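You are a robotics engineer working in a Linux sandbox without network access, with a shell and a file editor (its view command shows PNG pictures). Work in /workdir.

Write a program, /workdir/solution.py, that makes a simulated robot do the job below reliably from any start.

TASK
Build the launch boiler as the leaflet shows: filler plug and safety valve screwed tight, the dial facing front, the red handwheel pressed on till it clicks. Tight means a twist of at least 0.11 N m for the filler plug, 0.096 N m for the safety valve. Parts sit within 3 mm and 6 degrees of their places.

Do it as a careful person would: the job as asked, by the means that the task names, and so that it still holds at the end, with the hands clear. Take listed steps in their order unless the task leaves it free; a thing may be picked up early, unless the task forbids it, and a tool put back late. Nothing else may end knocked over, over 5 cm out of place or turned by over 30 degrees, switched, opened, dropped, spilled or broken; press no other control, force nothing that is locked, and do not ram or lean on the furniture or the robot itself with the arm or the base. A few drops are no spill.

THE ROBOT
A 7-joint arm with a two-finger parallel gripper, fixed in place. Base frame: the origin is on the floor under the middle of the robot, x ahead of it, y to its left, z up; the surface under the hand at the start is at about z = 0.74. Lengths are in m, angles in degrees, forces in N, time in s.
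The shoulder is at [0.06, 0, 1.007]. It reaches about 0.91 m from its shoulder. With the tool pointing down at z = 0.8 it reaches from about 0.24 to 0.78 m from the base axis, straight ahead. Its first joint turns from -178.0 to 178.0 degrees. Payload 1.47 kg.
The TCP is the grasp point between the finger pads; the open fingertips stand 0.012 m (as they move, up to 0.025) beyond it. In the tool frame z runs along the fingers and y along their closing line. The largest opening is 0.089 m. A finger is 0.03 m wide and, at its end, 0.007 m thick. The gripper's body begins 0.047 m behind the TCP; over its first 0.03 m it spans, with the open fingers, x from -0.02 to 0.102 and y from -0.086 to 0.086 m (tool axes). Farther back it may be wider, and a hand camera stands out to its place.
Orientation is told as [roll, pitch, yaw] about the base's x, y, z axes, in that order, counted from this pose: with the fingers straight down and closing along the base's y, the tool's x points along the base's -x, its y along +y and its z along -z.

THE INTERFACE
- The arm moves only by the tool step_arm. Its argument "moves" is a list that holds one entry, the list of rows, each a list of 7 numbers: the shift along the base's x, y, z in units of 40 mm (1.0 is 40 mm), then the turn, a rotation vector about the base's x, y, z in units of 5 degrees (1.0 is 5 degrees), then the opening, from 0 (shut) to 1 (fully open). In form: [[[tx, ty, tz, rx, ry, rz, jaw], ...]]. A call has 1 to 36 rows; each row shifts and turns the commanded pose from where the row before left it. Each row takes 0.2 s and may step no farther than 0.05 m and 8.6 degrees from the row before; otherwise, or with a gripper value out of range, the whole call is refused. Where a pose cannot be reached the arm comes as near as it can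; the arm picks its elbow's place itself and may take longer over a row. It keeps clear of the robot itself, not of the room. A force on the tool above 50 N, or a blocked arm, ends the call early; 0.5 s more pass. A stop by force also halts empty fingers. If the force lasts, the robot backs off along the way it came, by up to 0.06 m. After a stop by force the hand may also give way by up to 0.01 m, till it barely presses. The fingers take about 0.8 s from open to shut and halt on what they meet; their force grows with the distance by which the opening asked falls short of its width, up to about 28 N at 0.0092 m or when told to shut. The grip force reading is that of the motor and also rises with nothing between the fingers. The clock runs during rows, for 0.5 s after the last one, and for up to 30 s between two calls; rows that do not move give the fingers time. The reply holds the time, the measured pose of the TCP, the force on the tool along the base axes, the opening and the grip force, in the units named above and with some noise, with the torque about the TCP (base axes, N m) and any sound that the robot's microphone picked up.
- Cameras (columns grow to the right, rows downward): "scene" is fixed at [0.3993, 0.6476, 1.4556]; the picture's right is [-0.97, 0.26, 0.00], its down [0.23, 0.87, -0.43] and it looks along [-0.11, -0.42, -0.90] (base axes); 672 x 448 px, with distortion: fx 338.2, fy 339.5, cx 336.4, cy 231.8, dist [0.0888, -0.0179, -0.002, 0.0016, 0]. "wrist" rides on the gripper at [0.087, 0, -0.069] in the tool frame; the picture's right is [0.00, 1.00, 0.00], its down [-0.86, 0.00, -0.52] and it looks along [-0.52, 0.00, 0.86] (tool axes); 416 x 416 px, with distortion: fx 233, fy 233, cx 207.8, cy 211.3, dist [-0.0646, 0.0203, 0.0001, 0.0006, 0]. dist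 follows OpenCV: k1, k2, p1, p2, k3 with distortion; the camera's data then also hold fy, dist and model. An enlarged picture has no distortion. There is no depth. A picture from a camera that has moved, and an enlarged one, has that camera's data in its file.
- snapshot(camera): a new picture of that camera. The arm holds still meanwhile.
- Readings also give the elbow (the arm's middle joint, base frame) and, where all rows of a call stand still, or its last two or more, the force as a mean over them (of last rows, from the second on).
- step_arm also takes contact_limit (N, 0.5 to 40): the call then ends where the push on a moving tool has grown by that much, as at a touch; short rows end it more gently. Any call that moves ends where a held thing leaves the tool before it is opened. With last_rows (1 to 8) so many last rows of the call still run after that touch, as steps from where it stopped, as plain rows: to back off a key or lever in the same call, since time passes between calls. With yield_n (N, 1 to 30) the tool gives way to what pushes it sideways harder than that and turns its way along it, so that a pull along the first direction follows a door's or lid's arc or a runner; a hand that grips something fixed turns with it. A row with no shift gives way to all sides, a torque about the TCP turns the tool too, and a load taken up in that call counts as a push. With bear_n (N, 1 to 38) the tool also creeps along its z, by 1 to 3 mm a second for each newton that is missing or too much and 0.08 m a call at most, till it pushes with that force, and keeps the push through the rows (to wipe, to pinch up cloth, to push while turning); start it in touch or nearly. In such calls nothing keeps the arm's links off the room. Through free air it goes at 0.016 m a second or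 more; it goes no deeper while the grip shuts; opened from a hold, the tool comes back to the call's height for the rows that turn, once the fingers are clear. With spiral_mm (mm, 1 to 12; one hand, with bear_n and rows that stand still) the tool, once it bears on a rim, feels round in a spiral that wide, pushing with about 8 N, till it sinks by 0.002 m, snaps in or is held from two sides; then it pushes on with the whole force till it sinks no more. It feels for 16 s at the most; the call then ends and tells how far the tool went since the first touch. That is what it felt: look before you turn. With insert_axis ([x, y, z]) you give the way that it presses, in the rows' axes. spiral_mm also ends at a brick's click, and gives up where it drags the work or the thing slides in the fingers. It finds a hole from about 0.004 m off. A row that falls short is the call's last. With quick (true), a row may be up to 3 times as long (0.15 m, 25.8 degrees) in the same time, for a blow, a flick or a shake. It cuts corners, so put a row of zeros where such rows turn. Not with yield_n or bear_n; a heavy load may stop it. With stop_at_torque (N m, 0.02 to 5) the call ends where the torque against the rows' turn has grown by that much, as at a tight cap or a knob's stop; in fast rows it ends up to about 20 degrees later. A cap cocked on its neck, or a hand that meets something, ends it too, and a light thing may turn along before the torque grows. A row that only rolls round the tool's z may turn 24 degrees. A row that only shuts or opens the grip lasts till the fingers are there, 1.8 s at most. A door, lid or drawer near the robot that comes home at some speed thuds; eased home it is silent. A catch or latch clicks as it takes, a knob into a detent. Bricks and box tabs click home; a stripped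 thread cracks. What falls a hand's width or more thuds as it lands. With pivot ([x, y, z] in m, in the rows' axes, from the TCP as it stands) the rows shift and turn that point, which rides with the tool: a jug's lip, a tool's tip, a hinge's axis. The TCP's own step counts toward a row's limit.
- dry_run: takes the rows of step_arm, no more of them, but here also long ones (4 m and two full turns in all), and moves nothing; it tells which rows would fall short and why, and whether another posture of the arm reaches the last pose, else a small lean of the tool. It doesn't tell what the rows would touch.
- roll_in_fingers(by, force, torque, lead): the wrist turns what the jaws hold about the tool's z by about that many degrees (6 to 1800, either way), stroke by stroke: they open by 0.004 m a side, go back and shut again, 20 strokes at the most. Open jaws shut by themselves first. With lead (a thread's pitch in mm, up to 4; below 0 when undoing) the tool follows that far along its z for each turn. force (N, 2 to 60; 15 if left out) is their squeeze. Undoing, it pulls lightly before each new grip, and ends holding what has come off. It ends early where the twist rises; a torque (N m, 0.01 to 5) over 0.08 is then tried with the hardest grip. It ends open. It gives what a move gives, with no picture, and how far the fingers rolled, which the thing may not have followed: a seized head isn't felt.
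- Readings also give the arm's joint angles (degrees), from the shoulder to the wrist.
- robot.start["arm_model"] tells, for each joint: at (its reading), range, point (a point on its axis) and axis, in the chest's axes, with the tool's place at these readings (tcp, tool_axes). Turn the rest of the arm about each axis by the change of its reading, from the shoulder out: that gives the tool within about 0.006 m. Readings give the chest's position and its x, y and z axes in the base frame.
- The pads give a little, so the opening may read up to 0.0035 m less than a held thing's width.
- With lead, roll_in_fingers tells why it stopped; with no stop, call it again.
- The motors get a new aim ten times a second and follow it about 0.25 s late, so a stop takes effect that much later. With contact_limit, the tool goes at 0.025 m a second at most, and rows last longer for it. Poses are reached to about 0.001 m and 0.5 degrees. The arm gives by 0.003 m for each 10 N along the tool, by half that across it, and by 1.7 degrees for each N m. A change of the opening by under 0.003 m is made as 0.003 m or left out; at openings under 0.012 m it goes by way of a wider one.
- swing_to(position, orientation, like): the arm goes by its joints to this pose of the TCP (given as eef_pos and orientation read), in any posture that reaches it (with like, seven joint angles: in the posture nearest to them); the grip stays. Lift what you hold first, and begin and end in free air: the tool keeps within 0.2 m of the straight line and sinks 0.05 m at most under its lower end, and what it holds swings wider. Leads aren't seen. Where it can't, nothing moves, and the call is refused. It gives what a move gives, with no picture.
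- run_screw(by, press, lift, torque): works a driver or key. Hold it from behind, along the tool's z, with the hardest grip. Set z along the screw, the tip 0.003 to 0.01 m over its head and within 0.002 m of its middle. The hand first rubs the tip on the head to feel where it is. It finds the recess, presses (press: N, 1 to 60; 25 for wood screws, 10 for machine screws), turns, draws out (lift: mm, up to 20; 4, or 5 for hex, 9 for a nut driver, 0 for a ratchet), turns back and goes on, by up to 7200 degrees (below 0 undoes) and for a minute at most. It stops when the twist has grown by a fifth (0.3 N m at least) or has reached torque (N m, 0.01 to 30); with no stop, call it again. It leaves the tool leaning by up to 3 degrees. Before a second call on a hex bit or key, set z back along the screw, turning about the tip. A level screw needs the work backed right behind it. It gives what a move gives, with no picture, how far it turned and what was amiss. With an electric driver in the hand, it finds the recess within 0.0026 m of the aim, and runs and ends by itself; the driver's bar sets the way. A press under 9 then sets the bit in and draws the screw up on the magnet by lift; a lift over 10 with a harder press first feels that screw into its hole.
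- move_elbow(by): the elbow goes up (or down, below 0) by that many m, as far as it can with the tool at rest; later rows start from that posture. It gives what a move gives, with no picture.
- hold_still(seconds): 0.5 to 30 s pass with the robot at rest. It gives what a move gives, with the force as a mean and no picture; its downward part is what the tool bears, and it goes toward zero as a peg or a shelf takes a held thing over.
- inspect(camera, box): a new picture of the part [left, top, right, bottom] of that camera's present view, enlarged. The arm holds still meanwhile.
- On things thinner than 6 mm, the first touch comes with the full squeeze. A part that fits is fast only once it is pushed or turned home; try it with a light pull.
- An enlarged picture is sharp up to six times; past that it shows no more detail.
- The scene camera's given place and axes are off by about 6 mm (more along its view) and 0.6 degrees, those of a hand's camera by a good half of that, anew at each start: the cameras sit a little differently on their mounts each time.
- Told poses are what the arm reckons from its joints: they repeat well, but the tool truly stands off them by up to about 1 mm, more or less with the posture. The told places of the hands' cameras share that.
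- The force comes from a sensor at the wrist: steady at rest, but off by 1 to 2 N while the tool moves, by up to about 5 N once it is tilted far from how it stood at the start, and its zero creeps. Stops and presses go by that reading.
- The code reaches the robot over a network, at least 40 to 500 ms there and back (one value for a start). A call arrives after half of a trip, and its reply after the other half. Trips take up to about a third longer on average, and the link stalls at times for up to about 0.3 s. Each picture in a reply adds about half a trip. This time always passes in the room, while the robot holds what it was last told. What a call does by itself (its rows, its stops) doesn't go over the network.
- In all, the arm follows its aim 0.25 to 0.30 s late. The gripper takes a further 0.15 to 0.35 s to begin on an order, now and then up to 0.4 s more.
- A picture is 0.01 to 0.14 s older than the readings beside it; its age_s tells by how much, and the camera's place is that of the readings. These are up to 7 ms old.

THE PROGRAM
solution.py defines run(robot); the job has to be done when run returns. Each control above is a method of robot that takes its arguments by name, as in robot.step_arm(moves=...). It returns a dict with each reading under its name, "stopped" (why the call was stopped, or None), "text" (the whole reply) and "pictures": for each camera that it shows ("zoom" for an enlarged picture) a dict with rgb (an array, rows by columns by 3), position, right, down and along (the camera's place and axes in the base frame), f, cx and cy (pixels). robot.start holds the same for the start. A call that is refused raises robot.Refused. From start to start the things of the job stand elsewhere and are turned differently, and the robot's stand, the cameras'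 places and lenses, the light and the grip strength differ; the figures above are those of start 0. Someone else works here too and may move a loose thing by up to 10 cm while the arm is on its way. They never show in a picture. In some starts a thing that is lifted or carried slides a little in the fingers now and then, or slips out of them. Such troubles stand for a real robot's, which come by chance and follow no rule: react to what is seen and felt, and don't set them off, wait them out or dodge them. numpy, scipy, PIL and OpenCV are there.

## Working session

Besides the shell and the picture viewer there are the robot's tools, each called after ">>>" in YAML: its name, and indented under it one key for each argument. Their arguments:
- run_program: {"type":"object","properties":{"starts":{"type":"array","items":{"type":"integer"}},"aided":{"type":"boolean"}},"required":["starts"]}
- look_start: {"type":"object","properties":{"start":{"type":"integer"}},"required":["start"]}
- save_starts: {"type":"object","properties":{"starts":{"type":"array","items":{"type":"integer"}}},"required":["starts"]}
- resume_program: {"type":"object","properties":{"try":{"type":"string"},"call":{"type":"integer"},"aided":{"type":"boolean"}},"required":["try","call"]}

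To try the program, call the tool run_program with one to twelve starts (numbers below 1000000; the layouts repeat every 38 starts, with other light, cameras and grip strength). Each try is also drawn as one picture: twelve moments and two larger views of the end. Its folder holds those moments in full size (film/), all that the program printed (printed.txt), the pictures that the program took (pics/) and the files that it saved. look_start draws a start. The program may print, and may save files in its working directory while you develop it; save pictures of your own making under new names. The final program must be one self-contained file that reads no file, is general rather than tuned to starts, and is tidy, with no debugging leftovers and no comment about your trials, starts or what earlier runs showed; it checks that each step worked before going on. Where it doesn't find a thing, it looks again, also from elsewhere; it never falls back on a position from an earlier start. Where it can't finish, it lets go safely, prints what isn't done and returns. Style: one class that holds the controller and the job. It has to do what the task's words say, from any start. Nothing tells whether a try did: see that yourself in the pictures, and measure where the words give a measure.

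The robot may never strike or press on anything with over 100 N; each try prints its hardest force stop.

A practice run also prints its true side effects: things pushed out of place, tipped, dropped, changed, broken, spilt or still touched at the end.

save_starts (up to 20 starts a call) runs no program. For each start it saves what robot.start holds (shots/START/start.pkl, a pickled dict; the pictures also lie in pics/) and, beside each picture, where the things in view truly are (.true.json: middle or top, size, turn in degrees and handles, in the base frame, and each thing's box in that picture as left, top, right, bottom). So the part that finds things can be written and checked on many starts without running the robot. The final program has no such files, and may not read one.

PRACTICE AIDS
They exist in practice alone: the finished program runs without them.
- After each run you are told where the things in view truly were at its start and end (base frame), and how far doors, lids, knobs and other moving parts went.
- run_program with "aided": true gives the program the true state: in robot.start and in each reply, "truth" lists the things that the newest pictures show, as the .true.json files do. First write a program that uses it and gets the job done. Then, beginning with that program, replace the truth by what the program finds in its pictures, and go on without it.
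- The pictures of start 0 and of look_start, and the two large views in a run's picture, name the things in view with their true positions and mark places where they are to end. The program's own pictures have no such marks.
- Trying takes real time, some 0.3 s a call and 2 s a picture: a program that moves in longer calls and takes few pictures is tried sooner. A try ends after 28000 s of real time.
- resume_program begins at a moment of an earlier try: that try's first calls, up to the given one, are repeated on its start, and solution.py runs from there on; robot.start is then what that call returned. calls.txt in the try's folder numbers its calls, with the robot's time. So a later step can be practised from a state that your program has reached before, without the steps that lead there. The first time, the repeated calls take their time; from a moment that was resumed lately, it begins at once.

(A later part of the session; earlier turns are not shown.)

>>> run_program:
  starts: [23,33,25,0,4,5,2,20]
  aided: true

```text
start 23: the program ran to its end; ended at 2511 s after 1092 calls; force stops 0; side effects: none; picture: runs/018_start23/film.png
truly, at the start (base frame, m): spirit burner middle [0.124, 0.389, 0.764], turned 127.0 degrees; ceramic wick middle [0.153, 0.607, 0.76], turned -15.0 degrees; black boiler saddle middle [0.289, 0.536, 0.781], turned -45.0 degrees; pierced side shield middle [0.127, 0.495, 0.777], turned -45.0 degrees; ceramic wick middle [0.264, 0.651, 0.76], turned -155.0 degrees; black boiler saddle middle [0.247, 0.577, 0.781], turned -45.0 degrees; pierced side shield middle [0.164, 0.532, 0.777], turned -45.0 degrees; copper boiler barrel middle [0.3, 0.261, 0.793], turned -45.0 degrees; brass steam dome middle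 [0.508, -0.023, 0.773], turned 156.0 degrees; pressure dial middle [0.568, 0.168, 0.778], turned -45.0 degrees; black funnel middle [0.503, 0.409, 0.792], turned -126.0 degrees; copper funnel top middle [0.443, 0.196, 0.762], turned -107.0 degrees; oil separator middle [0.203, 0.627, 0.783], turned -45.0 degrees; black separator top middle [0.607, 0.293, 0.765], turned 125.0 degrees; copper exhaust bend middle [0.465, 0.069, 0.777], turned -45.0 degrees; filler plug middle [0.523, 0.212, 0.765], turned -45.0 degrees
truly, at the end (base frame, m): black boiler saddle middle [0.416, 0.353, 0.793], turned -45.0 degrees; pierced side shield middle [0.35, 0.375, 0.789], turned -45.0 degrees; black boiler saddle middle [0.328, 0.441, 0.793], turned -45.0 degrees; pierced side shield middle [0.395, 0.418, 0.789], turned -45.0 degrees; copper boiler barrel middle [0.382, 0.387, 0.835], turned -44.0 degrees; brass steam dome middle [0.406, 0.364, 0.879], turned -44.0 degrees; pressure dial middle [0.314, 0.454, 0.881], turned -44.0 degrees; black funnel middle [0.436, 0.334, 0.898], turned -156.0 degrees; copper funnel top middle [0.436, 0.334, 0.94], turned 28.0 degrees; oil separator middle [0.483, 0.287, 0.795], turned -167.0 degrees; black separator top middle [0.483, 0.287, 0.832], turned 9.0 degrees; copper exhaust bend middle [0.469, 0.301, 0.861], turned 134.0 degrees; filler plug middle [0.342, 0.426, 0.868], turned 142.0 degrees; safety valve middle [0.375, 0.394, 0.873], turned 138.0 degrees; red handwheel middle [0.406, 0.364, 0.896], turned -86.0 degrees; grey boiler bedplate middle [0.402, 0.367, 0.763], turned -45.0 degrees
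6:-0.1,0.0,0.1 0.4,-0.2,13.5:0.0,0.1,0.0 -0.4,-0.8,11.3:0.1,-0.2,-0.2 -0.3,-0.5,9.2:0.0,0.2,0.1 -0.4,-0.5,6.9:-0.1,0.1,0.1 -0.2,-0.4,5.7:0.0,0.1,0.1 0.1,-0.4,3.2:-0.1,0.0,-0.2 0.1,-0.2,1.2:-0.1,0.2,0.3 0.2,-0.2,1.1:-1.3,-0.5,4.4
[1036 2395s p180] seated (-0.3 -0.1 1.1 | 0.3 0.0 -0.4) [-1.3 -0.5  4.4]
[1041 2402s p181] sits (0.0 0.0 0.5 | 0.0 0.3 -0.0) s0.89 n276
[1041 2402s p181] == done funnel cpu 106
[1042 2406s p181] travel off 2.623271028405168 [ 48.   8.  -9. 117. -16.  68. 132.]
[1047 2418s p184] located funnel top (191.5 -90.5 0.6 | 0.1 -174.7 46.3) s0.97 i0.92 o0.01 moved 1.6
[1047 2418s p184] plan funnel top final cost 1.3 pitch 0 w30 open 43/43 tip [ 0.  0. 10.] lean 0 0
[1050 2436s p184] travel off 3.207571878301218 [ 43.   8. -16. 136.   4.  37.  68.]
[1052 2438s p185] hover (191.8 -90.5 0.4 | 0.1 -172.2 46.3) s0.98 last 0.99
[1057 2448s p185] grip w30.0 of 30.0 26.4 [0.7 1.  0.5] [0.2 0.2]
[1061 2462s p185] travel off 3.188362749211111 [ 47.   6.  -6. 106.   0.  67. -50.]
[1063 2464s p186] in hand s0.92 (-0.2 0.0 -0.2 | 0.1 -0.1 0.0) slid s0.95 (0.3 0.1 -0.8 | 0.1 -0.1 0.0) i0.93 o0.01 
[1064 2464s p187] assembly [-0.2  0.3  1.1] yaw -0.02 bedplate [-0.  0. -0.] s0.54 n262 barrel [-0.2  0.1 -0. ] s0.63 n398 funnel [-0.1  0.2  0. ] s0.71 n395
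[1065 2468s p187] travel off 3.697191280041248 [ 47.   6.  -6. 106.   0.  68. -50.]
[1067 2470s p188] in hand s0.93 (-0.0 0.0 -0.0 | 0.0 -0.0 0.0) slid s0.94 (0.2 0.0 -0.3 | 0.1 0.0 0.0) i0.93 o0.01 
[1068 2470s p189] assembly [0.4 0.2 0.1] yaw 0.02 bedplate [-0.  0. -0.] s0.55 n258 barrel [ 0.1  0.1 -0. ] s0.64 n406 funnel [-0.1  0.1  0. ] s0.72 n392
[1069 2474s p189] travel off 3.281028764172807 [ 47.   6.  -6. 106.   0.  68. -50.]
[1071 2475s p190] in hand s0.93 (0.0 0.0 -0.0 | 0.0 0.0 -0.0) slid s0.93 (-0.0 -0.0 0.0 | 0.0 -0.0 0.0) i0.92 o0.01 
[1072 2475s p191] assembly [-0.1  0.  -0.1] yaw -0.01 bedplate [-0.  0. -0.] s0.57 n258 barrel [-0.  0. -0.] s0.59 n401 funnel [-0.1  0.1  0. ] s0.74 n390
[1087 2503s p191] lower -0.2,0.3,19.2:0.0,0.0,0.0 -0.0,0.5,16.0:0.0,0.2,0.1 0.3,-0.7,13.2:-0.2,0.2,-0.2 -0.2,0.4,10.1:-0.2,-0.1,-0.2 -0.1,0.6,8.0:-0.1,0.3,-0.2 0.2,-0.2,6.3:-0.2,0.1,0.0 -0.4,-0.4,4.1:0.2,0.3,-0.1 -0.6,-0.6,1.8:-0.2,0.0,0.2 -0.2,-0.7,-0.3:-0.2,0.0,0.0 0.1,-0.6,-0.8:-0.4,-0.2,2.7 0.2,-0.6,-0.8:-0.7,-0.5,4.5
[1087 2503s p191] seated (0.6 0.2 -0.8 | -0.1 0.1 0.2) [-0.7 -0.5  4.5]
[1092 2510s p192] sits (-0.2 0.1 -0.7 | -0.3 -0.3 0.0) s1.00 n162
[1092 2510s p192] == done funnel top cpu 113
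mem 308

start 33: the program crashed; ended at 1826 s after 1010 calls; force stops 0; side effects: none; picture: runs/018_start33/film.png
truly, at the start (base frame, m): spirit burner middle [0.269, 0.466, 0.764], turned 5.0 degrees; ceramic wick middle [0.374, 0.508, 0.76], turned -135.0 degrees; black boiler saddle middle [0.43, 0.607, 0.781], turned -45.0 degrees; pierced side shield middle [0.269, 0.566, 0.777], turned -45.0 degrees; ceramic wick middle [0.373, 0.545, 0.76], turned 64.0 degrees; black boiler saddle middle [0.389, 0.648, 0.781], turned -45.0 degrees; pierced side shield middle [0.305, 0.602, 0.777], turned -45.0 degrees; copper boiler barrel middle [0.442, 0.332, 0.793], turned -45.0 degrees; brass steam dome middle [0.662, 0.082, 0.773], turned -85.0 degrees; pressure dial middle [0.709, 0.238, 0.778], turned -45.0 degrees; black funnel middle [0.745, 0.354, 0.792], turned 44.0 degrees; copper funnel top middle [0.636, 0.483, 0.762], turned -71.0 degrees; oil separator middle [0.327, 0.651, 0.783], turned 4.0 degrees; black separator top middle [0.544, 0.218, 0.765], turned 139.0 degrees; copper exhaust bend middle [0.606, 0.139, 0.777], turned -45.0 degrees; filler plug middle [0.665, 0.283, 0.765], turned -45.0 degrees
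truly, at the end (base frame, m): spirit burner middle [0.513, 0.467, 0.776], turned -45.0 degrees; black boiler saddle middle [0.557, 0.423, 0.793], turned -45.0 degrees; pierced side shield middle [0.491, 0.445, 0.789], turned -45.0 degrees; black boiler saddle middle [0.47, 0.511, 0.793], turned -45.0 degrees; pierced side shield middle [0.536, 0.489, 0.789], turned -45.0 degrees; copper boiler barrel middle [0.524, 0.457, 0.835], turned -45.0 degrees; pressure dial middle [0.709, 0.238, 0.778], turned -45.0 degrees; oil separator middle [0.327, 0.651, 0.783], turned 4.0 degrees; black separator top middle [0.544, 0.219, 0.765], turned 139.0 degrees; filler plug middle [0.484, 0.497, 0.868], turned 135.0 degrees; safety valve middle [0.531, 0.458, 0.868], turned -54.0 degrees; yellow duster middle [0.299, 0.873, 0.753], its own corners [[0.273, 0.74, 0.741], [0.423, 0.897, 0.741], [0.31, 1.004, 0.741], [0.169, 0.861, 0.741]], 40% lying open; boiler leaflet middle [0.663, 0.683, 0.873], turned -48.0 degrees; grey boiler bedplate middle [0.543, 0.437, 0.763], turned -45.0 degrees; launch boiler board middle [0.509, 0.403, 0.76], turned -45.0 degrees
ed in row 3: it sank and bears again, or is held from two sides; the commanded pose is now the measured one [-1.   0.8  0. ]
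[659 1352s p133] spiral -0.9936310262490906
[662 1356s p133] lower 3.5,-1.5,-1.0:-1.0,0.8,0.9 3.8,-1.0,-1.4:-0.7,1.2,1.4 3.6,-0.5,-2.8:-0.6,1.0,2.2 3.7,-0.5,-2.9:-0.8,0.3,4.2
[662 1356s p133] seated (3.0 2.3 -2.9 | 0.0 0.5 -2.0) [-0.8  0.3  4.2]
[667 1362s p134] sits (-0.0 -0.0 0.1 | 0.2 -0.1 -0.0) s0.32 n138
[672 1370s p135] assembly [ 0.6 -0.3  1.1] yaw 0.02 bedplate [ 0. -0.  0.] s0.57 n365 barrel [-0.4  0.   0. ] s0.65 n597
[672 1370s p135] sits (0.0 -0.0 -0.2 | 0.0 0.1 0.0) s0.13 n146
[678 1385s p136] assembly [-1.1  0.8  0.4] yaw 0.05 bedplate [-0.  0.  0.] s0.58 n293 barrel [ 0.8 -0.1  0. ] s0.67 n559
[678 1385s p136] sits (0.0 -0.0 0.0 | 0.0 0.1 0.0) s0.15 n148
the valve does not sit in its place
[685 1410s p139] located valve (3.2 0.2 97.7 | 2.0 97.6 -10.1) s0.41 i0.82 o0.30 moved 9.2
[735 1475s p150] travel off 2.7717726208120785 [ 40.  38.  24.  47. -16.  97. -78.]
the valve was not found
the valve was not found
[862 1641s p180] travel off 2.516129627326908 [ 40.  38.  23.  47. -15.  97. -78.]
the valve was not found
[883 1677s p185] travel off 2.696733978078119 [ 50.  54. -13.  27.   3. 106. 126.]
[889 1681s p186] travel off 2.7848828119917797 [ 43.  31.  -8.  68.   7.  80. 103.]
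[903 1706s p189] travel off 2.5483825365651738 [ 36.  41.  -3.  39.   3. 100.  79.]
[912 1712s p191] travel off 2.9582203931151465 [ 28.  35.  -8.  53. -10.  80.  48.]
[938 1733s p197] travel off 2.507597145738025 [ 50.  47.  30.  34.  -4.  94. -66.]
the valve was not found
[951 1769s p200] travel off 2.505175311236988 [ 51.  52. -13.  31.   2. 104. 126.]
[957 1773s p201] travel off 2.5146495187764293 [ 44.  31. -10.  69.   8.  80. 103.]
[963 1795s p202] travel off 2.8212212217495245 [ 66.  35.  -5.  50.   4.  95. 127.]
the valve was not found
mem 310
Traceback (most recent call last):
  File "solution.py", line 1945, in run
    b.build()
    ~~~~~~~^^
  File "solution.py", line 1889, in build
    self.install(self.things[name])
    ~~~~~~~~~~~~^^^^^^^^^^^^^^^^^^^
  File "solution.py", line 1877, in install
    raise Setback(f'the {part.name} could not be put in its place')
<run_path>.Setback: the valve could not be put in its place

start 25: the program ran to its end; ended at 1802 s after 944 calls; force stops 0; side effects: none; picture: runs/018_start25/film.png
truly, at the start (base frame, m): spirit burner middle [0.093, 0.494, 0.764], turned -154.0 degrees; ceramic wick middle [0.228, 0.45, 0.76], turned -137.0 degrees; black boiler saddle middle [0.288, 0.607, 0.781], turned -45.0 degrees; pierced side shield middle [0.127, 0.566, 0.777], turned -45.0 degrees; ceramic wick middle [0.198, 0.421, 0.76], turned 56.0 degrees; black boiler saddle middle [0.247, 0.648, 0.781], turned -45.0 degrees; pierced side shield middle [0.164, 0.602, 0.777], turned -45.0 degrees; copper boiler barrel middle [0.3, 0.332, 0.793], turned -45.0 degrees; brass steam dome middle [0.483, 0.077, 0.773], turned -142.0 degrees; pressure dial middle [0.568, 0.238, 0.778], turned -45.0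 degrees; black funnel middle [0.566, 0.417, 0.792], turned 60.0 degrees; copper funnel top middle [0.642, 0.314, 0.762], turned 148.0 degrees; oil separator middle [0.24, 0.535, 0.783], turned -143.0 degrees; black separator top middle [0.397, 0.181, 0.765], turned -106.0 degrees; copper exhaust bend middle [0.465, 0.139, 0.777], turned -45.0 degrees; filler plug middle [0.523, 0.283, 0.765], turned -45.0 degrees
truly, at the end (base frame, m): spirit burner middle [0.373, 0.467, 0.776], turned 135.0 degrees; black boiler saddle middle [0.416, 0.423, 0.793], turned -45.0 degrees; pierced side shield middle [0.35, 0.445, 0.789], turned -45.0 degrees; black boiler saddle middle [0.328, 0.511, 0.793], turned -45.0 degrees; pierced side shield middle [0.394, 0.489, 0.789], turned -45.0 degrees; copper boiler barrel middle [0.383, 0.457, 0.835], turned -45.0 degrees; brass steam dome middle [0.406, 0.434, 0.879], turned 46.0 degrees; pressure dial middle [0.315, 0.524, 0.881], turned -45.0 degrees; black funnel middle [0.437, 0.404, 0.898], turned 129.0 degrees; copper funnel top middle [0.437, 0.404, 0.94], turned -176.0 degrees; oil separator middle [0.483, 0.357, 0.795], turned 34.0 degrees; black separator top middle [0.483, 0.357, 0.832], turned -66.0 degrees; copper exhaust bend middle [0.47, 0.371, 0.861], turned 134.0 degrees; filler plug middle [0.343, 0.496, 0.868], turned 122.0 degrees; safety valve middle [0.375, 0.464, 0.873], turned 137.0 degrees; red handwheel middle [0.406, 0.434, 0.896], turned -3.0 degrees
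0:-0.6,-0.9,3.7 -0.1,0.6,2.0:-1.1,-0.3,4.9 0.0,0.5,2.0:-1.2,-0.5,5.1 0.0,0.6,2.0:-0.1,-0.9,5.0
[872 1679s p168] STUCK (-0.4 0.4 2.0 | 0.2 -0.3 0.3) [-0.1 -0.9  5. ]
[876 1685s p169] in hand s0.87 (-0.0 -0.0 -0.1 | -0.1 0.5 0.0) slid s0.88 (-0.0 -0.0 -0.1 | -0.1 0.5 -0.0) i0.96 o0.45 
[877 1685s p170] assembly [ 0.2  0.1 -0.2] yaw -0.00 bedplate [-0. -0. -0.] s0.97 n103 barrel [0.3 0.1 0. ] s0.67 n305
[895 1710s p170] lower 0.2,-0.6,26.5:0.0,0.0,0.0 0.3,-0.6,23.5:0.2,0.0,0.2 0.3,0.8,20.3:0.2,0.2,0.3 -0.1,0.1,17.0:0.3,0.0,0.1 -0.2,-0.0,15.8:0.2,0.2,0.0 -0.3,-0.1,13.9:-0.7,1.2,1.6 -0.4,-0.0,11.2:-0.5,0.8,-0.4 -0.2,-0.1,10.2:-0.2,0.5,0.0 -0.4,-0.1,7.6:0.0,0.2,0.0 -0.3,-0.1,6.3:0.2,0.2,0.3 -0.3,-0.0,4.0:0.3,0.1,0.2 -0.4,-0.0,2.4:0.0,0.0,1.7 -0.5,-0.0,2.4:-0.5,-0.5,4.1 -0.5,0.0,2.4:-0.4,-0.5,4.2 -0.5,0.0,2.4:-0.6,-0.4,4.3 -0.4,0.0,2.4:-0.9,-0.9,5.8
[895 1710s p170] STUCK (-0.3 -0.3 2.4 | -0.0 -0.4 -0.2) [-0.9 -0.9  5.8]
[900 1716s p171] sits (0.0 0.0 0.8 | -0.1 0.8 0.0) s0.80 n254
[900 1716s p171] == done funnel cpu 103
[907 1743s p174] located funnel top (299.2 82.9 0.2 | 0.4 57.2 40.1) s0.96 i0.92 o0.00 moved 0.6
[907 1743s p174] plan funnel top final cost 1.3 pitch 0 w30 open 43/43 tip [ 0.  0. 10.] lean 0 0
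[909 1754s p174] travel off 2.9042884439505303 [29. 49. -1. 71.  1. 61. 17.]
[911 1756s p175] hover (299.4 82.4 0.7 | 0.2 43.5 40.1) s0.96 last 0.96
[916 1763s p175] grip w30.1 of 30.0 25.6 [-0.1  0.6  0.6] [-0.2 -0.1]
[920 1772s p176] in hand s0.94 (-0.2 0.1 -0.2 | 0.6 -0.0 0.0) slid s0.94 (-0.1 0.1 -0.3 | 0.6 -0.0 0.0) i0.93 o0.00 
[921 1772s p177] assembly [0.3 0.1 2.1] yaw -0.01 bedplate [-0.  0. -0.] s0.46 n313 barrel [-0.6  0.1 -0. ] s0.51 n459 funnel [ 0.1 -0.1  0. ] s0.67 n384
[923 1774s p178] in hand s0.95 (-0.0 0.0 -0.0 | 0.4 0.0 0.0) slid s0.95 (0.1 0.0 -0.1 | 0.4 0.1 -0.0) i0.94 o0.00 
[924 1774s p179] assembly [0.1 0.1 0.5] yaw -0.00 bedplate [-0. -0. -0.] s0.47 n313 barrel [ 0.2  0.1 -0. ] s0.47 n461 funnel [ 0.  -0.1  0. ] s0.68 n379
[939 1796s p179] lower -0.6,0.3,19.5:0.0,0.0,0.0 0.5,-0.4,16.1:-0.3,-0.3,-0.1 0.1,0.3,12.9:-0.1,-0.2,-0.2 -0.2,-0.1,10.0:-0.6,-0.1,0.3 -0.4,0.2,8.0:-0.2,-0.3,0.2 0.3,-0.7,5.8:-0.2,-0.1,0.1 0.3,-0.7,4.5:-0.5,-0.1,0.2 0.3,-0.5,2.0:-0.2,-0.2,0.2 0.5,-0.2,-0.2:-0.5,-0.4,0.0 0.0,-0.4,-1.5:-0.8,-0.6,0.6 -0.6,-0.2,-1.6:-0.5,-0.7,3.0
[939 1796s p179] seated (-0.5 0.3 -1.6 | 0.1 -0.3 -0.1) [-0.5 -0.7  3. ]
[944 1801s p180] sits (0.0 0.0 -1.2 | 0.1 -0.3 0.0) s0.98 n161
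[944 1801s p180] == done funnel top cpu 107
mem 308

start 0: the program ran to its end; ended at 2223 s after 1053 calls; force stops 0; side effects: none; picture: runs/018_start0/film.png
truly, at the start (base frame, m): spirit burner middle [0.067, 0.491, 0.764], turned 10.0 degrees; ceramic wick middle [-0.01, 0.638, 0.748], turned -92.0 degrees; black boiler saddle middle [0.253, 0.642, 0.781], turned -45.0 degrees; pierced side shield middle [0.092, 0.601, 0.777], turned -45.0 degrees; ceramic wick middle [0.036, 0.62, 0.76], turned -162.0 degrees; black boiler saddle middle [0.212, 0.683, 0.781], turned -45.0 degrees; pierced side shield middle [0.129, 0.638, 0.777], turned -45.0 degrees; copper boiler barrel middle [0.265, 0.367, 0.793], turned -45.0 degrees; brass steam dome middle [0.566, 0.159, 0.773], turned 4.0 degrees; pressure dial middle [0.532, 0.274, 0.778], turned -45.0 degrees; black funnel middle [0.667, 0.398, 0.753], turned 127.0 degrees; copper funnel top middle [0.467, 0.512, 0.762], turned -167.0 degrees; oil separator middle [0.015, 0.739, 0.758], turned 42.0 degrees; black separator top middle [0.467, 0.231, 0.765], turned 128.0 degrees; copper exhaust bend middle [0.429, 0.175, 0.777], turned -45.0 degrees; filler plug middle [0.488, 0.318, 0.765], turned -45.0 degrees
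truly, at the end (base frame, m): black boiler saddle middle [0.38, 0.458, 0.793], turned -45.0 degrees; pierced side shield middle [0.315, 0.48, 0.789], turned -45.0 degrees; black boiler saddle middle [0.293, 0.546, 0.793], turned -45.0 degrees; pierced side shield middle [0.359, 0.524, 0.789], turned -45.0 degrees; copper boiler barrel middle [0.346, 0.492, 0.835], turned -45.0 degrees; brass steam dome middle [0.369, 0.468, 0.879], turned 96.0 degrees; pressure dial middle [0.279, 0.56, 0.881], turned -45.0 degrees; black funnel middle [0.4, 0.438, 0.898], turned 38.0 degrees; copper funnel top middle [0.399, 0.438, 0.94], turned -16.0 degrees; oil separator middle [0.447, 0.392, 0.795], turned 68.0 degrees; black separator top middle [0.447, 0.392, 0.832], turned -128.0 degrees; copper exhaust bend middle [0.433, 0.406, 0.861], turned 137.0 degrees; filler plug middle [0.307, 0.532, 0.868], turned 120.0 degrees; safety valve middle [0.339, 0.499, 0.873], turned 137.0 degrees; red handwheel middle [0.369, 0.469, 0.898], turned -66.0 degrees; grey boiler bedplate middle [0.366, 0.473, 0.763], turned -45.0 degrees
3,5.0:-0.4,-0.1,0.1 0.3,0.4,3.8:-0.4,-0.7,-0.1 0.3,0.3,2.1:1.2,-1.4,1.0 0.3,0.2,2.1:1.0,-0.9,3.8 0.3,0.4,2.1:0.1,-1.4,5.2 0.3,0.4,2.1:0.2,-1.2,5.4 0.3,0.4,2.1:0.3,-1.2,5.1
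[978 2084s p177] STUCK (-0.0 0.5 2.1 | 0.2 -0.3 0.1) [ 0.3 -1.2  5.1]
[982 2091s p178] in hand s0.90 (0.1 -0.0 0.0 | 0.1 0.4 -0.0) slid s0.92 (0.2 -0.0 -0.1 | 0.1 0.4 -0.0) i0.96 o0.48 
[983 2091s p179] assembly [ 0.1 -0.2 -0. ] yaw -0.03 bedplate [ 0.  0. -0.] s0.98 n102 barrel [-0.2 -0.   0. ] s0.65 n286
[1004 2124s p179] lower 0.9,-0.5,26.6:0.0,0.0,0.0 -0.1,-0.1,23.0:0.9,-0.1,-0.4 -0.3,0.1,20.3:1.4,0.3,0.1 -0.1,0.2,18.1:0.7,0.2,0.0 0.7,0.1,15.7:0.8,0.3,0.0 0.7,0.1,14.6:0.7,0.5,0.0 -0.1,-0.2,12.5:1.5,0.9,0.2 -0.2,-0.4,9.8:1.1,0.2,0.2 0.1,-0.2,8.6:1.0,-0.1,0.4 0.1,-0.1,6.1:0.8,0.1,0.3 -0.1,0.0,4.0:0.7,0.0,0.3 0.7,-0.1,2.4:0.8,0.2,0.4 0.7,-0.1,2.1:0.4,-0.9,4.2 0.6,0.1,2.1:0.4,-0.7,4.1 0.6,0.1,2.1:0.4,-0.6,4.1 1.0,0.0,2.0:-0.2,-0.1,5.5 1.0,0.0,2.0:0.0,0.1,5.3
[1004 2124s p179] STUCK (0.7 0.7 2.0 | 0.3 -0.1 0.3) [0.  0.1 5.3]
[1009 2130s p180] sits (0.1 -0.0 0.9 | -0.2 0.8 0.0) s0.82 n255
[1009 2130s p180] == done funnel cpu 110
[1016 2155s p183] located funnel top (85.3 99.1 0.9 | 0.4 73.9 45.0) s0.99 i0.91 o0.00 moved 0.8
[1016 2155s p183] plan funnel top final cost 1.3 pitch 0 w30 open 43/43 tip [ 0.  0. 10.] lean 0 0
[1019 2168s p184] hover (85.4 99.2 0.7 | 0.1 59.9 45.0) s0.98 last 0.98
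[1025 2178s p184] grip w29.6 of 30.0 27.9 [-0.6 -0.5  1.3] [ 0.2 -0. ]
[1029 2188s p185] in hand s0.93 (0.2 -0.0 0.1 | 0.1 -0.0 -0.0) slid s0.94 (0.5 -0.0 -0.1 | 0.1 0.1 0.0) i0.88 o0.00 
[1030 2188s p186] assembly [-0.1 -0.4  1.9] yaw 0.04 bedplate [-0. -0. -0.] s0.62 n241 barrel [-0.6 -0.1 -0. ] s0.55 n378 funnel [0.  0.2 0. ] s0.64 n387
[1032 2193s p187] in hand s0.93 (0.0 0.0 -0.0 | 0.1 0.0 -0.0) slid s0.96 (0.2 0.0 -0.2 | 0.1 0.1 -0.0) i0.91 o0.00 
[1033 2193s p188] assembly [-0.2  0.2  0.6] yaw 0.02 bedplate [-0. -0. -0.] s0.62 n247 barrel [ 0.  -0.1  0. ] s0.53 n403 funnel [0.  0.1 0. ] s0.67 n387
[1048 2217s p188] lower 0.2,-0.4,19.2:0.0,0.0,0.0 0.1,-0.4,16.7:-0.7,0.2,0.9 0.1,-0.1,14.2:-0.6,0.0,0.5 -0.4,0.0,11.7:-0.1,0.1,0.3 -0.2,0.2,8.4:-0.9,0.7,0.4 -0.1,0.2,6.1:-0.4,0.5,0.5 -0.1,0.1,4.1:0.0,0.0,0.3 -0.1,0.4,2.9:0.1,0.1,0.3 -0.1,0.2,0.6:-0.1,-0.1,0.4 0.0,0.5,-1.4:-0.3,-0.1,1.0 0.3,0.6,-1.6:0.3,-0.8,4.6
[1048 2217s p188] seated (0.3 0.6 -1.6 | -0.3 -0.4 -0.1) [ 0.3 -0.8  4.6]
[1053 2223s p189] sits (-0.2 0.0 -1.6 | -0.0 -0.0 -0.0) s0.98 n160
[1053 2223s p189] == done funnel top cpu 117
mem 318

start 4: the program crashed; ended at 1455 s after 718 calls; force stops 0; side effects: none; picture: runs/018_start4/film.png
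truly, at the start (base frame, m): spirit burner middle [0.25, 0.39, 0.764], turned -31.0 degrees; ceramic wick middle [0.301, 0.336, 0.76], turned 132.0 degrees; black boiler saddle middle [0.43, 0.536, 0.781], turned -45.0 degrees; pierced side shield middle [0.269, 0.495, 0.777], turned -45.0 degrees; ceramic wick middle [0.372, 0.395, 0.76], turned -34.0 degrees; black boiler saddle middle [0.389, 0.577, 0.781], turned -45.0 degrees; pierced side shield middle [0.305, 0.532, 0.777], turned -45.0 degrees; copper boiler barrel middle [0.442, 0.261, 0.793], turned -45.0 degrees; brass steam dome middle [0.851, 0.097, 0.754], turned 42.0 degrees; pressure dial middle [0.709, 0.168, 0.778], turned -45.0 degrees; black funnel middle [0.628, 0.429, 0.792], turned -168.0 degrees; copper funnel top middle [0.71, 0.384, 0.752], turned 130.0 degrees; oil separator middle [0.361, 0.638, 0.783], turned 82.0 degrees; black separator top middle [0.783, 0.261, 0.765], turned 114.0 degrees; copper exhaust bend middle [0.606, 0.069, 0.777], turned -45.0 degrees; filler plug middle [0.665, 0.212, 0.765], turned -45.0 degrees
truly, at the end (base frame, m): spirit burner middle [0.514, 0.396, 0.776], turned 135.0 degrees; black boiler saddle middle [0.557, 0.352, 0.793], turned -45.0 degrees; pierced side shield middle [0.493, 0.371, 0.794], turned -46.0 degrees; black boiler saddle middle [0.47, 0.44, 0.793], turned -45.0 degrees; copper boiler barrel middle [0.524, 0.386, 0.835], turned -45.0 degrees; brass steam dome middle [0.851, 0.097, 0.754], turned 42.0 degrees; pressure dial middle [0.709, 0.168, 0.778], turned -45.0 degrees; black funnel middle [0.628, 0.428, 0.792], turned -168.0 degrees; copper funnel top middle [0.71, 0.384, 0.752], turned 130.0 degrees; oil separator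 middle [0.361, 0.638, 0.783], turned 82.0 degrees; black separator top middle [0.783, 0.261, 0.765], turned 114.0 degrees; copper exhaust bend middle [0.606, 0.069, 0.777], turned -45.0 degrees; filler plug middle [0.484, 0.426, 0.868], turned 142.0 degrees; safety valve middle [0.621, 0.195, 0.76], turned 60.0 degrees; red handwheel middle [0.755, 0.122, 0.757], turned -45.0 degrees; launch boiler board middle [0.509, 0.332, 0.76], turned -45.0 degrees
108.  -17.   39. -111.] 0
[680 1350s p141] travel: no clear way 298.4806850533069 [   6.   30.   -0.   60.   24.  119. -138.] 0
[682 1352s p141] travel: no clear way 298.5745286939312 [   6.   30.    0.   60.   24.  119. -138.] 0
the arm did not get there (no clear way)
[689 1376s p144] located valve (201.9 -69.4 8.0 | 89.8 15.1 105.3) s0.82 i0.92 o0.03 moved 0.1
[689 1376s p144] plan valve final cost 5.9 pitch 52 w15 open 21/28 tip [4.7 0.  8.9] lean 37 52
[690 1381s p144] travel: no clear way 54.18811247528034 [  29.   25.   -6.  108.  -18.   40. -110.] 0
[692 1384s p144] travel: no clear way 298.09182338278936 [   5.   30.    1.   60.   23.  119. -138.] 0
[694 1387s p144] travel: no clear way 297.9761836491254 [   5.   30.    1.   60.   24.  119. -138.] 0
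the arm did not get there (no clear way)
[701 1410s p147] located valve (201.9 -69.5 8.3 | 90.0 15.1 -74.9) s0.82 i0.91 o0.03 moved 0.3
[701 1410s p147] plan valve final cost 5.9 pitch 52 w15 open 21/28 tip [4.7 0.  8.9] lean 37 52
[702 1415s p147] travel: no clear way 54.27008160902795 [  30.   25.   -7.  108.  -17.   39. -111.] 0
[704 1418s p147] travel: no clear way 298.6906792206414 [   6.   30.   -0.   60.   24.  120. -138.] 0
[706 1420s p147] travel: no clear way 298.3776079637502 [   6.   30.   -0.   60.   24.  120. -138.] 0
the arm did not get there (no clear way)
[713 1444s p150] located valve (201.9 -69.3 7.9 | 89.8 15.1 104.6) s0.81 i0.92 o0.03 moved 0.4
[713 1444s p150] plan valve final cost 5.9 pitch 52 w15 open 21/28 tip [4.7 0.  8.9] lean 37 52
[714 1449s p150] travel: no clear way 54.16320684436821 [  30.   25.   -7.  108.  -18.   39. -111.] 0
[716 1453s p150] travel: no clear way 298.4622617517615 [   6.   30.   -0.   60.   24.  119. -138.] 0
[718 1455s p150] travel: no clear way 298.3323721077604 [   6.   30.   -0.   60.   24.  119. -138.] 0
the arm did not get there (no clear way)
mem 305
Traceback (most recent call last):
  File "solution.py", line 1945, in run
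    b.build()
    ~~~~~~~^^
  File "solution.py", line 1889, in build
    self.install(self.things[name])
    ~~~~~~~~~~~~^^^^^^^^^^^^^^^^^^^
  File "solution.py", line 1877, in install
    raise Setback(f'the {part.name} could not be put in its place')
<run_path>.Setback: the valve could not be put in its place

start 5: the program ran to its end; ended at 2152 s after 1040 calls; force stops 0; side effects: none; picture: runs/018_start5/film.png
truly, at the start (base frame, m): spirit burner middle [0.063, 0.645, 0.76], turned -114.0 degrees; ceramic wick middle [0.313, 0.764, 0.748], turned 75.0 degrees; black boiler saddle middle [0.324, 0.642, 0.781], turned -45.0 degrees; pierced side shield middle [0.163, 0.601, 0.777], turned -45.0 degrees; ceramic wick middle [0.126, 0.542, 0.76], turned -134.0 degrees; black boiler saddle middle [0.283, 0.683, 0.781], turned -45.0 degrees; pierced side shield middle [0.199, 0.638, 0.777], turned -45.0 degrees; copper boiler barrel middle [0.335, 0.367, 0.793], turned -45.0 degrees; brass steam dome middle [0.564, 0.22, 0.773], turned 125.0 degrees; pressure dial middle [0.603, 0.274, 0.778], turned -45.0 degrees; black funnel middle [0.618, 0.362, 0.792], turned -90.0 degrees; copper funnel top middle [0.715, 0.415, 0.75], turned -5.0 degrees; oil separator middle [0.205, 0.75, 0.783], turned -74.0 degrees; black separator top middle [0.585, 0.491, 0.759], turned -124.0 degrees; copper exhaust bend middle [0.5, 0.175, 0.777], turned -45.0 degrees; filler plug middle [0.526, 0.299, 0.763], turned 120.0 degrees
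truly, at the end (base frame, m): black boiler saddle middle [0.451, 0.458, 0.793], turned -45.0 degrees; pierced side shield middle [0.386, 0.48, 0.789], turned -45.0 degrees; black boiler saddle middle [0.363, 0.546, 0.793], turned -45.0 degrees; pierced side shield middle [0.429, 0.524, 0.789], turned -45.0 degrees; copper boiler barrel middle [0.418, 0.491, 0.835], turned -45.0 degrees; brass steam dome middle [0.441, 0.468, 0.879], turned -102.0 degrees; pressure dial middle [0.349, 0.559, 0.881], turned -45.0 degrees; black funnel middle [0.471, 0.438, 0.898], turned -102.0 degrees; copper funnel top middle [0.471, 0.438, 0.94], turned -123.0 degrees; oil separator middle [0.518, 0.392, 0.795], turned -56.0 degrees; black separator top middle [0.518, 0.392, 0.832], turned -47.0 degrees; copper exhaust bend middle [0.505, 0.406, 0.861], turned 135.0 degrees; filler plug middle [0.378, 0.531, 0.868], turned 99.0 degrees; safety valve middle [0.41, 0.499, 0.873], turned 136.0 degrees; red handwheel middle [0.441, 0.468, 0.896], turned -150.0 degrees; grey boiler bedplate middle [0.437, 0.472, 0.763], turned -45.0 degrees
8] lower 0.1,-0.7,25.6:0.0,0.0,0.0 1.0,0.3,23.0:0.4,0.0,-0.2 -0.4,0.0,20.2:0.1,0.1,0.1 -0.3,0.1,16.9:0.2,0.0,-0.2 0.4,-0.5,14.7:0.0,0.1,0.2 0.2,-0.4,13.7:0.0,-0.8,2.0 0.4,-0.8,11.0:0.6,-0.7,0.0 0.3,-0.6,9.1:0.5,-0.5,0.2 0.1,-0.7,7.8:0.2,-0.2,0.3 0.5,-0.5,5.3:0.3,0.0,0.1 0.4,-0.6,4.0:-0.1,0.0,0.6 0.4,-0.7,2.6:-0.5,0.0,2.1 0.4,-0.6,2.5:-0.5,-0.2,4.1 0.4,-0.6,2.5:-0.5,-0.4,4.3 0.4,-0.6,2.5:-0.4,-0.3,4.0 0.3,-0.6,2.6:0.2,-0.2,5.1
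[971 2008s p188] STUCK (-0.7 0.0 2.6 | 0.0 0.0 0.0) [ 0.2 -0.2  5.1]
[976 2014s p189] sits (0.0 -0.0 0.8 | 0.2 0.6 -0.0) s0.71 n274
[976 2014s p189] == done funnel cpu 134
[981 2025s p192] located funnel top (278.9 155.1 10.1 | 179.1 56.9 -135.1) s0.82 i0.74 o0.00 moved 2.0
[981 2025s p192] plan funnel top via cost 6.9 pitch 120 w30 open 43/43 tip [-8.5  0.   6.2] lean 60 30
[984 2040s p193] hover (279.0 155.1 9.9 | 179.0 36.9 -135.1) s0.72 last 0.57
[990 2050s p193] grip w29.7 of 30.0 28.3 [ 0.8  0.5 -0.9] [-0.3 -0.1]
[994 2063s p193] travel off 2.755079294285665 [20. 38. 15. 92. -7. 82.  8.]
[996 2064s p194] in hand s0.71 (-0.1 0.1 -0.5 | 0.0 0.8 0.3) slid s0.82 (0.3 0.1 -0.8 | 0.0 1.6 0.4) i0.86 o0.00 SLID
[998 2069s p194] stopped: stopped in row 7: the force on the tool changed by as much as was asked; the commanded pose now lies on the row's line, as far along as the tool got [ 0.8  0.6 -0.3]
[998 2069s p194] down (-0.6 1.6 0.9 | -0.2 -0.1 -0.0)
[1007 2093s p197] located funnel top (216.1 -137.5 7.8 | 63.3 -106.0 19.4) s0.96 i0.91 o0.01 moved 5.9
[1007 2093s p197] plan funnel top final cost 3.2 pitch 60 w30 open 43/43 tip [-4.5 -0.  14.8] lean 3 60
[1010 2105s p198] hover (215.9 -137.7 8.5 | 63.5 -105.9 19.3) s0.87 last 0.70
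[1018 2118s p198] grip w29.2 of 30.0 27.7 [ 0.9  0.6 -0.3] [0.7 0.3]
[1022 2127s p199] in hand s0.81 (-0.0 0.0 0.0 | -0.2 0.0 0.0) slid s0.81 (-0.4 0.0 0.0 | -0.1 0.3 0.0) i0.83 o0.00 
[1023 2127s p200] assembly [ 0.4 -0.5  1.7] yaw -0.01 bedplate [ 0.  0. -0.] s0.33 n27 barrel [ 1.3 -0.1 -0. ] s0.44 n220 funnel [ 0. -0.  0.] s0.75 n211
[1035 2146s p200] lower -0.2,-0.2,19.1:0.0,0.0,0.0 -0.3,-0.1,15.6:0.1,0.1,0.3 -0.3,-0.0,13.5:-0.3,0.1,0.1 0.2,0.3,9.8:-0.2,-0.1,0.4 0.5,-0.0,7.8:-0.2,0.0,0.2 -0.1,-0.0,6.4:-0.4,-0.1,0.5 0.0,-0.0,4.0:-0.4,0.3,0.3 -0.1,-0.0,2.7:-0.2,0.3,0.1 0.1,-0.1,0.5:-0.1,0.0,0.4 -0.3,-0.0,-0.6:0.4,0.3,3.3
[1035 2146s p200] seated (-0.2 -0.2 -0.6 | 0.1 -0.0 0.2) [0.4 0.3 3.3]
[1040 2152s p201] sits (-0.0 -0.1 -0.7 | 0.2 0.1 -0.0) s0.73 n89
[1040 2152s p201] == done funnel top cpu 148
mem 306

start 2: the program ran to its end; ended at 1801 s after 931 calls; force stops 0; side effects: none; picture: runs/018_start2/film.png
truly, at the start (base frame, m): spirit burner middle [0.12, 0.479, 0.76], turned 150.0 degrees; ceramic wick middle [0.214, 0.436, 0.76], turned 126.0 degrees; black boiler saddle middle [0.324, 0.642, 0.781], turned -45.0 degrees; pierced side shield middle [0.163, 0.601, 0.777], turned -45.0 degrees; ceramic wick middle [0.274, 0.595, 0.76], turned 35.0 degrees; black boiler saddle middle [0.283, 0.683, 0.781], turned -45.0 degrees; pierced side shield middle [0.199, 0.638, 0.777], turned -45.0 degrees; copper boiler barrel middle [0.335, 0.367, 0.793], turned -45.0 degrees; brass steam dome middle [0.79, 0.337, 0.754], turned 120.0 degrees; pressure dial middle [0.603, 0.274, 0.778], turned -45.0 degrees; black funnel middle [0.53, 0.204, 0.792], turned 81.0 degrees; copper funnel top middle [0.598, 0.358, 0.762], turned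 155.0 degrees; oil separator middle [0.262, 0.757, 0.783], turned -49.0 degrees; black separator top middle [0.45, 0.23, 0.765], turned 179.0 degrees; copper exhaust bend middle [0.5, 0.175, 0.777], turned -45.0 degrees; filler plug middle [0.559, 0.318, 0.765], turned -45.0 degrees
truly, at the end (base frame, m): black boiler saddle middle [0.451, 0.458, 0.793], turned -45.0 degrees; pierced side shield middle [0.385, 0.48, 0.789], turned -45.0 degrees; black boiler saddle middle [0.364, 0.545, 0.793], turned -45.0 degrees; pierced side shield middle [0.429, 0.524, 0.789], turned -45.0 degrees; copper boiler barrel middle [0.418, 0.491, 0.835], turned -45.0 degrees; brass steam dome middle [0.441, 0.468, 0.879], turned -73.0 degrees; pressure dial middle [0.35, 0.559, 0.881], turned -45.0 degrees; black funnel middle [0.471, 0.437, 0.898], turned 122.0 degrees; copper funnel top middle [0.471, 0.437, 0.94], turned 125.0 degrees; oil separator middle [0.518, 0.391, 0.795], turned -30.0 degrees; black separator top middle [0.518, 0.391, 0.832], turned -29.0 degrees; copper exhaust bend middle [0.504, 0.404, 0.861], turned 135.0 degrees; filler plug middle [0.378, 0.531, 0.868], turned -75.0 degrees; safety valve middle [0.41, 0.498, 0.873], turned 17.0 degrees; red handwheel middle [0.441, 0.468, 0.896], turned 108.0 degrees; grey boiler bedplate middle [0.437, 0.472, 0.763], turned -45.0 degrees
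8 (0.4 0.0 0.5 | 0.3 0.4 -0.0) i0.95 o0.36 
[860 1693s p159] assembly [ 0.6 -0.7 -0.3] yaw -0.03 bedplate [ 0.  0. -0.] s0.78 n246 barrel [-2.1 -0.   0. ] s0.55 n429
[861 1696s p159] travel off 3.054328540156342 [ 54.  26. -10.  83.   6.  71. 103.]
[863 1698s p160] in hand s0.89 (0.1 0.0 0.1 | 0.0 0.0 -0.0) slid s0.92 (0.3 0.1 -0.0 | -0.0 -0.1 -0.0) i0.96 o0.38 
[864 1698s p161] assembly [ 0.2 -0.2 -0.2] yaw 0.00 bedplate [ 0.  0. -0.] s0.80 n244 barrel [-0.3 -0.   0. ] s0.58 n427
[865 1701s p161] travel off 3.0018180964967036 [ 54.  26. -10.  83.   5.  71. 103.]
[867 1702s p162] in hand s0.89 (0.1 0.0 0.0 | 0.0 -0.1 -0.0) slid s0.91 (0.3 0.0 -0.1 | 0.0 -0.2 -0.0) i0.94 o0.33 
[868 1702s p163] assembly [ 0.  -0.1 -0.1] yaw 0.00 bedplate [ 0.  0. -0.] s0.78 n246 barrel [-0.1 -0.   0. ] s0.55 n425
[888 1730s p163] lower 0.5,0.3,27.2:0.0,0.0,0.0 -0.6,0.5,23.9:-0.2,0.3,0.3 0.2,-0.5,20.8:0.1,-0.1,0.1 -0.3,0.2,17.4:0.0,0.1,0.0 -0.2,0.4,14.9:-0.2,0.0,0.3 0.5,-0.7,13.3:-0.3,0.2,0.3 0.9,-0.4,11.1:0.4,1.1,0.0 0.8,-0.4,9.7:0.1,0.5,0.4 0.7,-0.3,6.8:-0.4,0.2,0.2 0.3,-0.0,6.0:1.1,0.2,0.6 0.8,0.2,3.6:0.4,0.1,0.2 0.5,0.1,1.5:-0.3,0.1,1.2 0.5,0.1,1.4:-0.8,-0.4,4.2 0.5,0.1,1.4:-0.9,-0.4,4.0 0.7,0.2,1.4:-0.7,-0.3,4.2 0.5,0.2,1.4:0.2,0.5,4.7
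[888 1730s p163] seated (-0.1 -0.6 1.4 | -0.4 0.0 -0.2) [0.2 0.5 4.7]
[893 1735s p164] sits (0.0 0.0 0.4 | -0.0 0.4 0.0) s0.83 n276
[893 1735s p164] == done funnel cpu 116
[899 1751s p167] located funnel top (237.0 33.1 0.4 | 0.2 79.9 44.6) s0.98 i0.92 o0.00 moved 0.6
[899 1751s p167] plan funnel top final cost 1.3 pitch 0 w30 open 43/43 tip [ 0.  0. 10.] lean 0 0
[902 1760s p168] hover (237.1 32.9 0.6 | 0.1 71.2 44.6) s0.98 last 0.99
[910 1772s p168] grip w29.6 of 30.0 27.4 [ 0.  -0.2  0.4] [-0.8  0.3]
[914 1779s p169] in hand s0.93 (0.4 0.1 0.4 | -0.2 0.1 -0.0) slid s0.94 (0.0 0.1 1.0 | -0.2 -0.2 -0.0) i0.85 o0.01 
[915 1779s p170] assembly [0.4 0.3 1.1] yaw -0.02 bedplate [ 0.  0. -0.] s0.61 n318 barrel [-0.2 -0.  -0. ] s0.50 n467 funnel [-0.   0.3  0. ] s0.67 n392
[926 1795s p170] lower 0.5,0.3,19.1:0.0,0.0,0.0 -0.2,0.4,16.1:0.1,-0.2,0.5 -0.4,-0.3,13.1:-0.1,0.0,0.1 0.3,0.2,10.4:0.1,0.1,0.1 0.3,0.5,8.0:-0.1,-0.1,0.3 -0.3,-0.5,6.3:-0.1,-0.2,0.0 -0.0,-0.2,3.9:0.2,0.1,0.0 -0.0,-0.2,1.6:0.0,0.0,-0.1 0.1,-0.0,0.5:0.0,0.1,-0.2 0.1,0.2,-0.9:-0.3,-0.1,3.0
[926 1795s p170] seated (-0.1 -0.2 -0.9 | -0.0 0.1 0.1) [-0.3 -0.1  3. ]
[931 1801s p171] sits (-0.1 0.2 -0.6 | -0.4 -0.1 -0.0) s0.98 n162
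[931 1801s p171] == done funnel top cpu 120
mem 304

start 20: the program ran to its end; ended at 2092 s after 990 calls; force stops 0; side effects: none; picture: runs/018_start20/film.png
truly, at the start (base frame, m): spirit burner middle [0.103, 0.503, 0.764], turned -123.0 degrees; ceramic wick middle [0.15, 0.389, 0.748], turned -72.0 degrees; black boiler saddle middle [0.359, 0.536, 0.781], turned -45.0 degrees; pierced side shield middle [0.198, 0.495, 0.777], turned -45.0 degrees; ceramic wick middle [0.32, 0.471, 0.76], turned 142.0 degrees; black boiler saddle middle [0.318, 0.577, 0.781], turned -45.0 degrees; pierced side shield middle [0.235, 0.532, 0.777], turned -45.0 degrees; copper boiler barrel middle [0.371, 0.261, 0.793], turned -45.0 degrees; brass steam dome middle [0.855, 0.194, 0.754], turned 130.0 degrees; pressure dial middle [0.629, 0.185, 0.778], turned 51.0 degrees; black funnel middle [0.598, 0.373, 0.792], turned 49.0 degrees; copper funnel top middle [0.666, 0.221, 0.762], turned -53.0 degrees; oil separator middle [0.286, 0.648, 0.783], turned -123.0 degrees; black separator top middle [0.727, 0.279, 0.759], turned 75.0 degrees; copper exhaust bend middle [0.535, 0.069, 0.777], turned -45.0 degrees; filler plug middle [0.594, 0.212, 0.765], turned -45.0 degrees
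truly, at the end (base frame, m): black boiler saddle middle [0.486, 0.352, 0.793], turned 135.0 degrees; pierced side shield middle [0.421, 0.374, 0.789], turned -45.0 degrees; black boiler saddle middle [0.398, 0.44, 0.793], turned -45.0 degrees; pierced side shield middle [0.465, 0.418, 0.789], turned -45.0 degrees; copper boiler barrel middle [0.452, 0.386, 0.835], turned -45.0 degrees; brass steam dome middle [0.475, 0.363, 0.879], turned 145.0 degrees; pressure dial middle [0.384, 0.454, 0.881], turned -45.0 degrees; black funnel middle [0.506, 0.333, 0.898], turned -125.0 degrees; copper funnel top middle [0.506, 0.332, 0.94], turned -156.0 degrees; oil separator middle [0.553, 0.286, 0.795], turned 2.0 degrees; black separator top middle [0.553, 0.286, 0.832], turned 142.0 degrees; copper exhaust bend middle [0.539, 0.3, 0.861], turned 135.0 degrees; filler plug middle [0.412, 0.426, 0.868], turned -13.0 degrees; safety valve middle [0.445, 0.393, 0.873], turned 139.0 degrees; red handwheel middle [0.475, 0.363, 0.896], turned 32.0 degrees; grey boiler bedplate middle [0.472, 0.366, 0.763], turned -45.0 degrees
.1,0.0,26.4:0.0,0.0,0.0 -0.4,0.0,23.5:0.0,0.0,0.3 -0.1,0.1,20.6:0.2,-0.1,0.0 0.5,-0.6,17.0:-0.1,0.3,0.0 -0.0,0.6,15.6:0.3,0.2,-0.1 -0.3,0.3,13.5:0.2,-0.1,0.2 0.2,-0.3,11.2:0.1,0.6,0.2 0.1,-0.3,9.0:0.6,0.3,0.0 0.1,-0.2,7.7:0.6,0.3,0.3 0.0,-0.5,5.3:-0.6,1.2,0.3 0.5,-0.5,2.9:0.1,0.6,0.2 0.5,0.1,1.7:0.0,0.1,0.8 0.6,0.2,1.7:-0.3,-0.6,4.1 0.6,0.2,1.7:-0.3,-0.7,4.4 0.6,0.1,1.7:-0.9,-1.2,5.9 0.6,0.0,1.7:0.6,0.3,3.9
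[937 1972s p173] seated (0.5 0.3 1.7 | 0.1 0.1 0.0) [0.6 0.3 3.9]
[942 1979s p174] sits (0.1 -0.0 1.0 | -0.0 0.6 -0.0) s0.82 n273
[942 1979s p174] == done funnel cpu 122
[944 1993s p174] travel off 3.0649392397792754 [ 32.  55.  -8.  44. -11.  91. 120.]
[950 2008s p177] located funnel top (281.0 35.0 0.6 | 0.2 -58.3 44.4) s0.96 i0.94 o0.00 moved 1.7
[950 2008s p177] plan funnel top final cost 1.3 pitch 0 w30 open 43/43 tip [ 0.  0. 10.] lean 0 0
[954 2026s p178] hover (281.8 35.1 0.4 | 0.0 -71.3 44.4) s0.96 last 0.97
[959 2035s p178] grip w29.7 of 30.0 26.9 [-0.9 -0.3  0.1] [0.1 0.5]
[963 2054s p178] travel off 2.5835596474413296 [   4.   19.   38.   94.  -12.   72. -105.]
[965 2056s p179] in hand s0.95 (-0.2 0.1 -0.2 | 0.1 0.0 0.0) slid s0.94 (0.0 0.1 -0.5 | 0.1 0.2 0.0) i0.93 o0.01 
[966 2056s p180] assembly [ 0.4 -0.6  1.2] yaw 0.01 bedplate [-0.  0. -0.] s0.62 n178 barrel [-1.2 -0.1 -0. ] s0.51 n245 funnel [ 0.1 -0.1  0. ] s0.67 n403
[968 2060s p181] in hand s0.94 (0.0 0.0 -0.1 | 0.0 0.0 -0.0) slid s0.94 (0.1 0.0 -0.2 | 0.0 0.1 0.0) i0.93 o0.02 
[969 2060s p182] assembly [-0.2  0.1  0.2] yaw 0.02 bedplate [-0.  0. -0.] s0.64 n180 barrel [-0.  -0.1 -0. ] s0.54 n259 funnel [ 0. -0.  0.] s0.69 n393
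[970 2065s p182] travel off 2.6385244463342974 [   4.   19.   38.   94.  -12.   72. -106.]
[972 2066s p183] in hand s0.95 (0.0 0.0 -0.0 | -0.0 0.0 -0.0) slid s0.95 (0.1 -0.0 -0.1 | -0.0 0.0 -0.0) i0.93 o0.01 
[973 2066s p184] assembly [-0.1  0.1  0.1] yaw -0.00 bedplate [-0.  0. -0.] s0.62 n180 barrel [ 0.1 -0.1 -0. ] s0.49 n261 funnel [ 0. -0.  0.] s0.69 n395
[985 2086s p184] lower 0.5,0.3,19.2:0.0,0.0,0.0 0.3,0.1,16.3:-0.1,-0.4,-0.5 0.1,0.0,13.1:-0.2,-0.5,-0.4 -0.2,0.0,10.2:-0.3,0.0,0.1 -0.3,-0.1,8.0:0.0,-0.2,0.2 -0.3,-0.1,6.0:-0.2,-0.1,0.2 -0.1,0.1,3.9:0.1,-0.1,-0.1 0.0,-0.2,2.7:-0.2,-0.2,-0.3 0.2,0.1,0.2:0.2,-0.6,0.0 -0.4,-0.1,-0.7:0.8,0.5,2.6 -0.1,0.1,-0.8:0.6,0.2,3.9
[985 2086s p184] seated (-0.1 0.1 -0.8 | 0.3 -0.1 -0.2) [0.6 0.2 3.9]
[990 2092s p185] sits (-0.2 -0.1 -1.1 | 0.4 -0.3 -0.0) s0.99 n161
[990 2092s p185] == done funnel top cpu 129
mem 310
```

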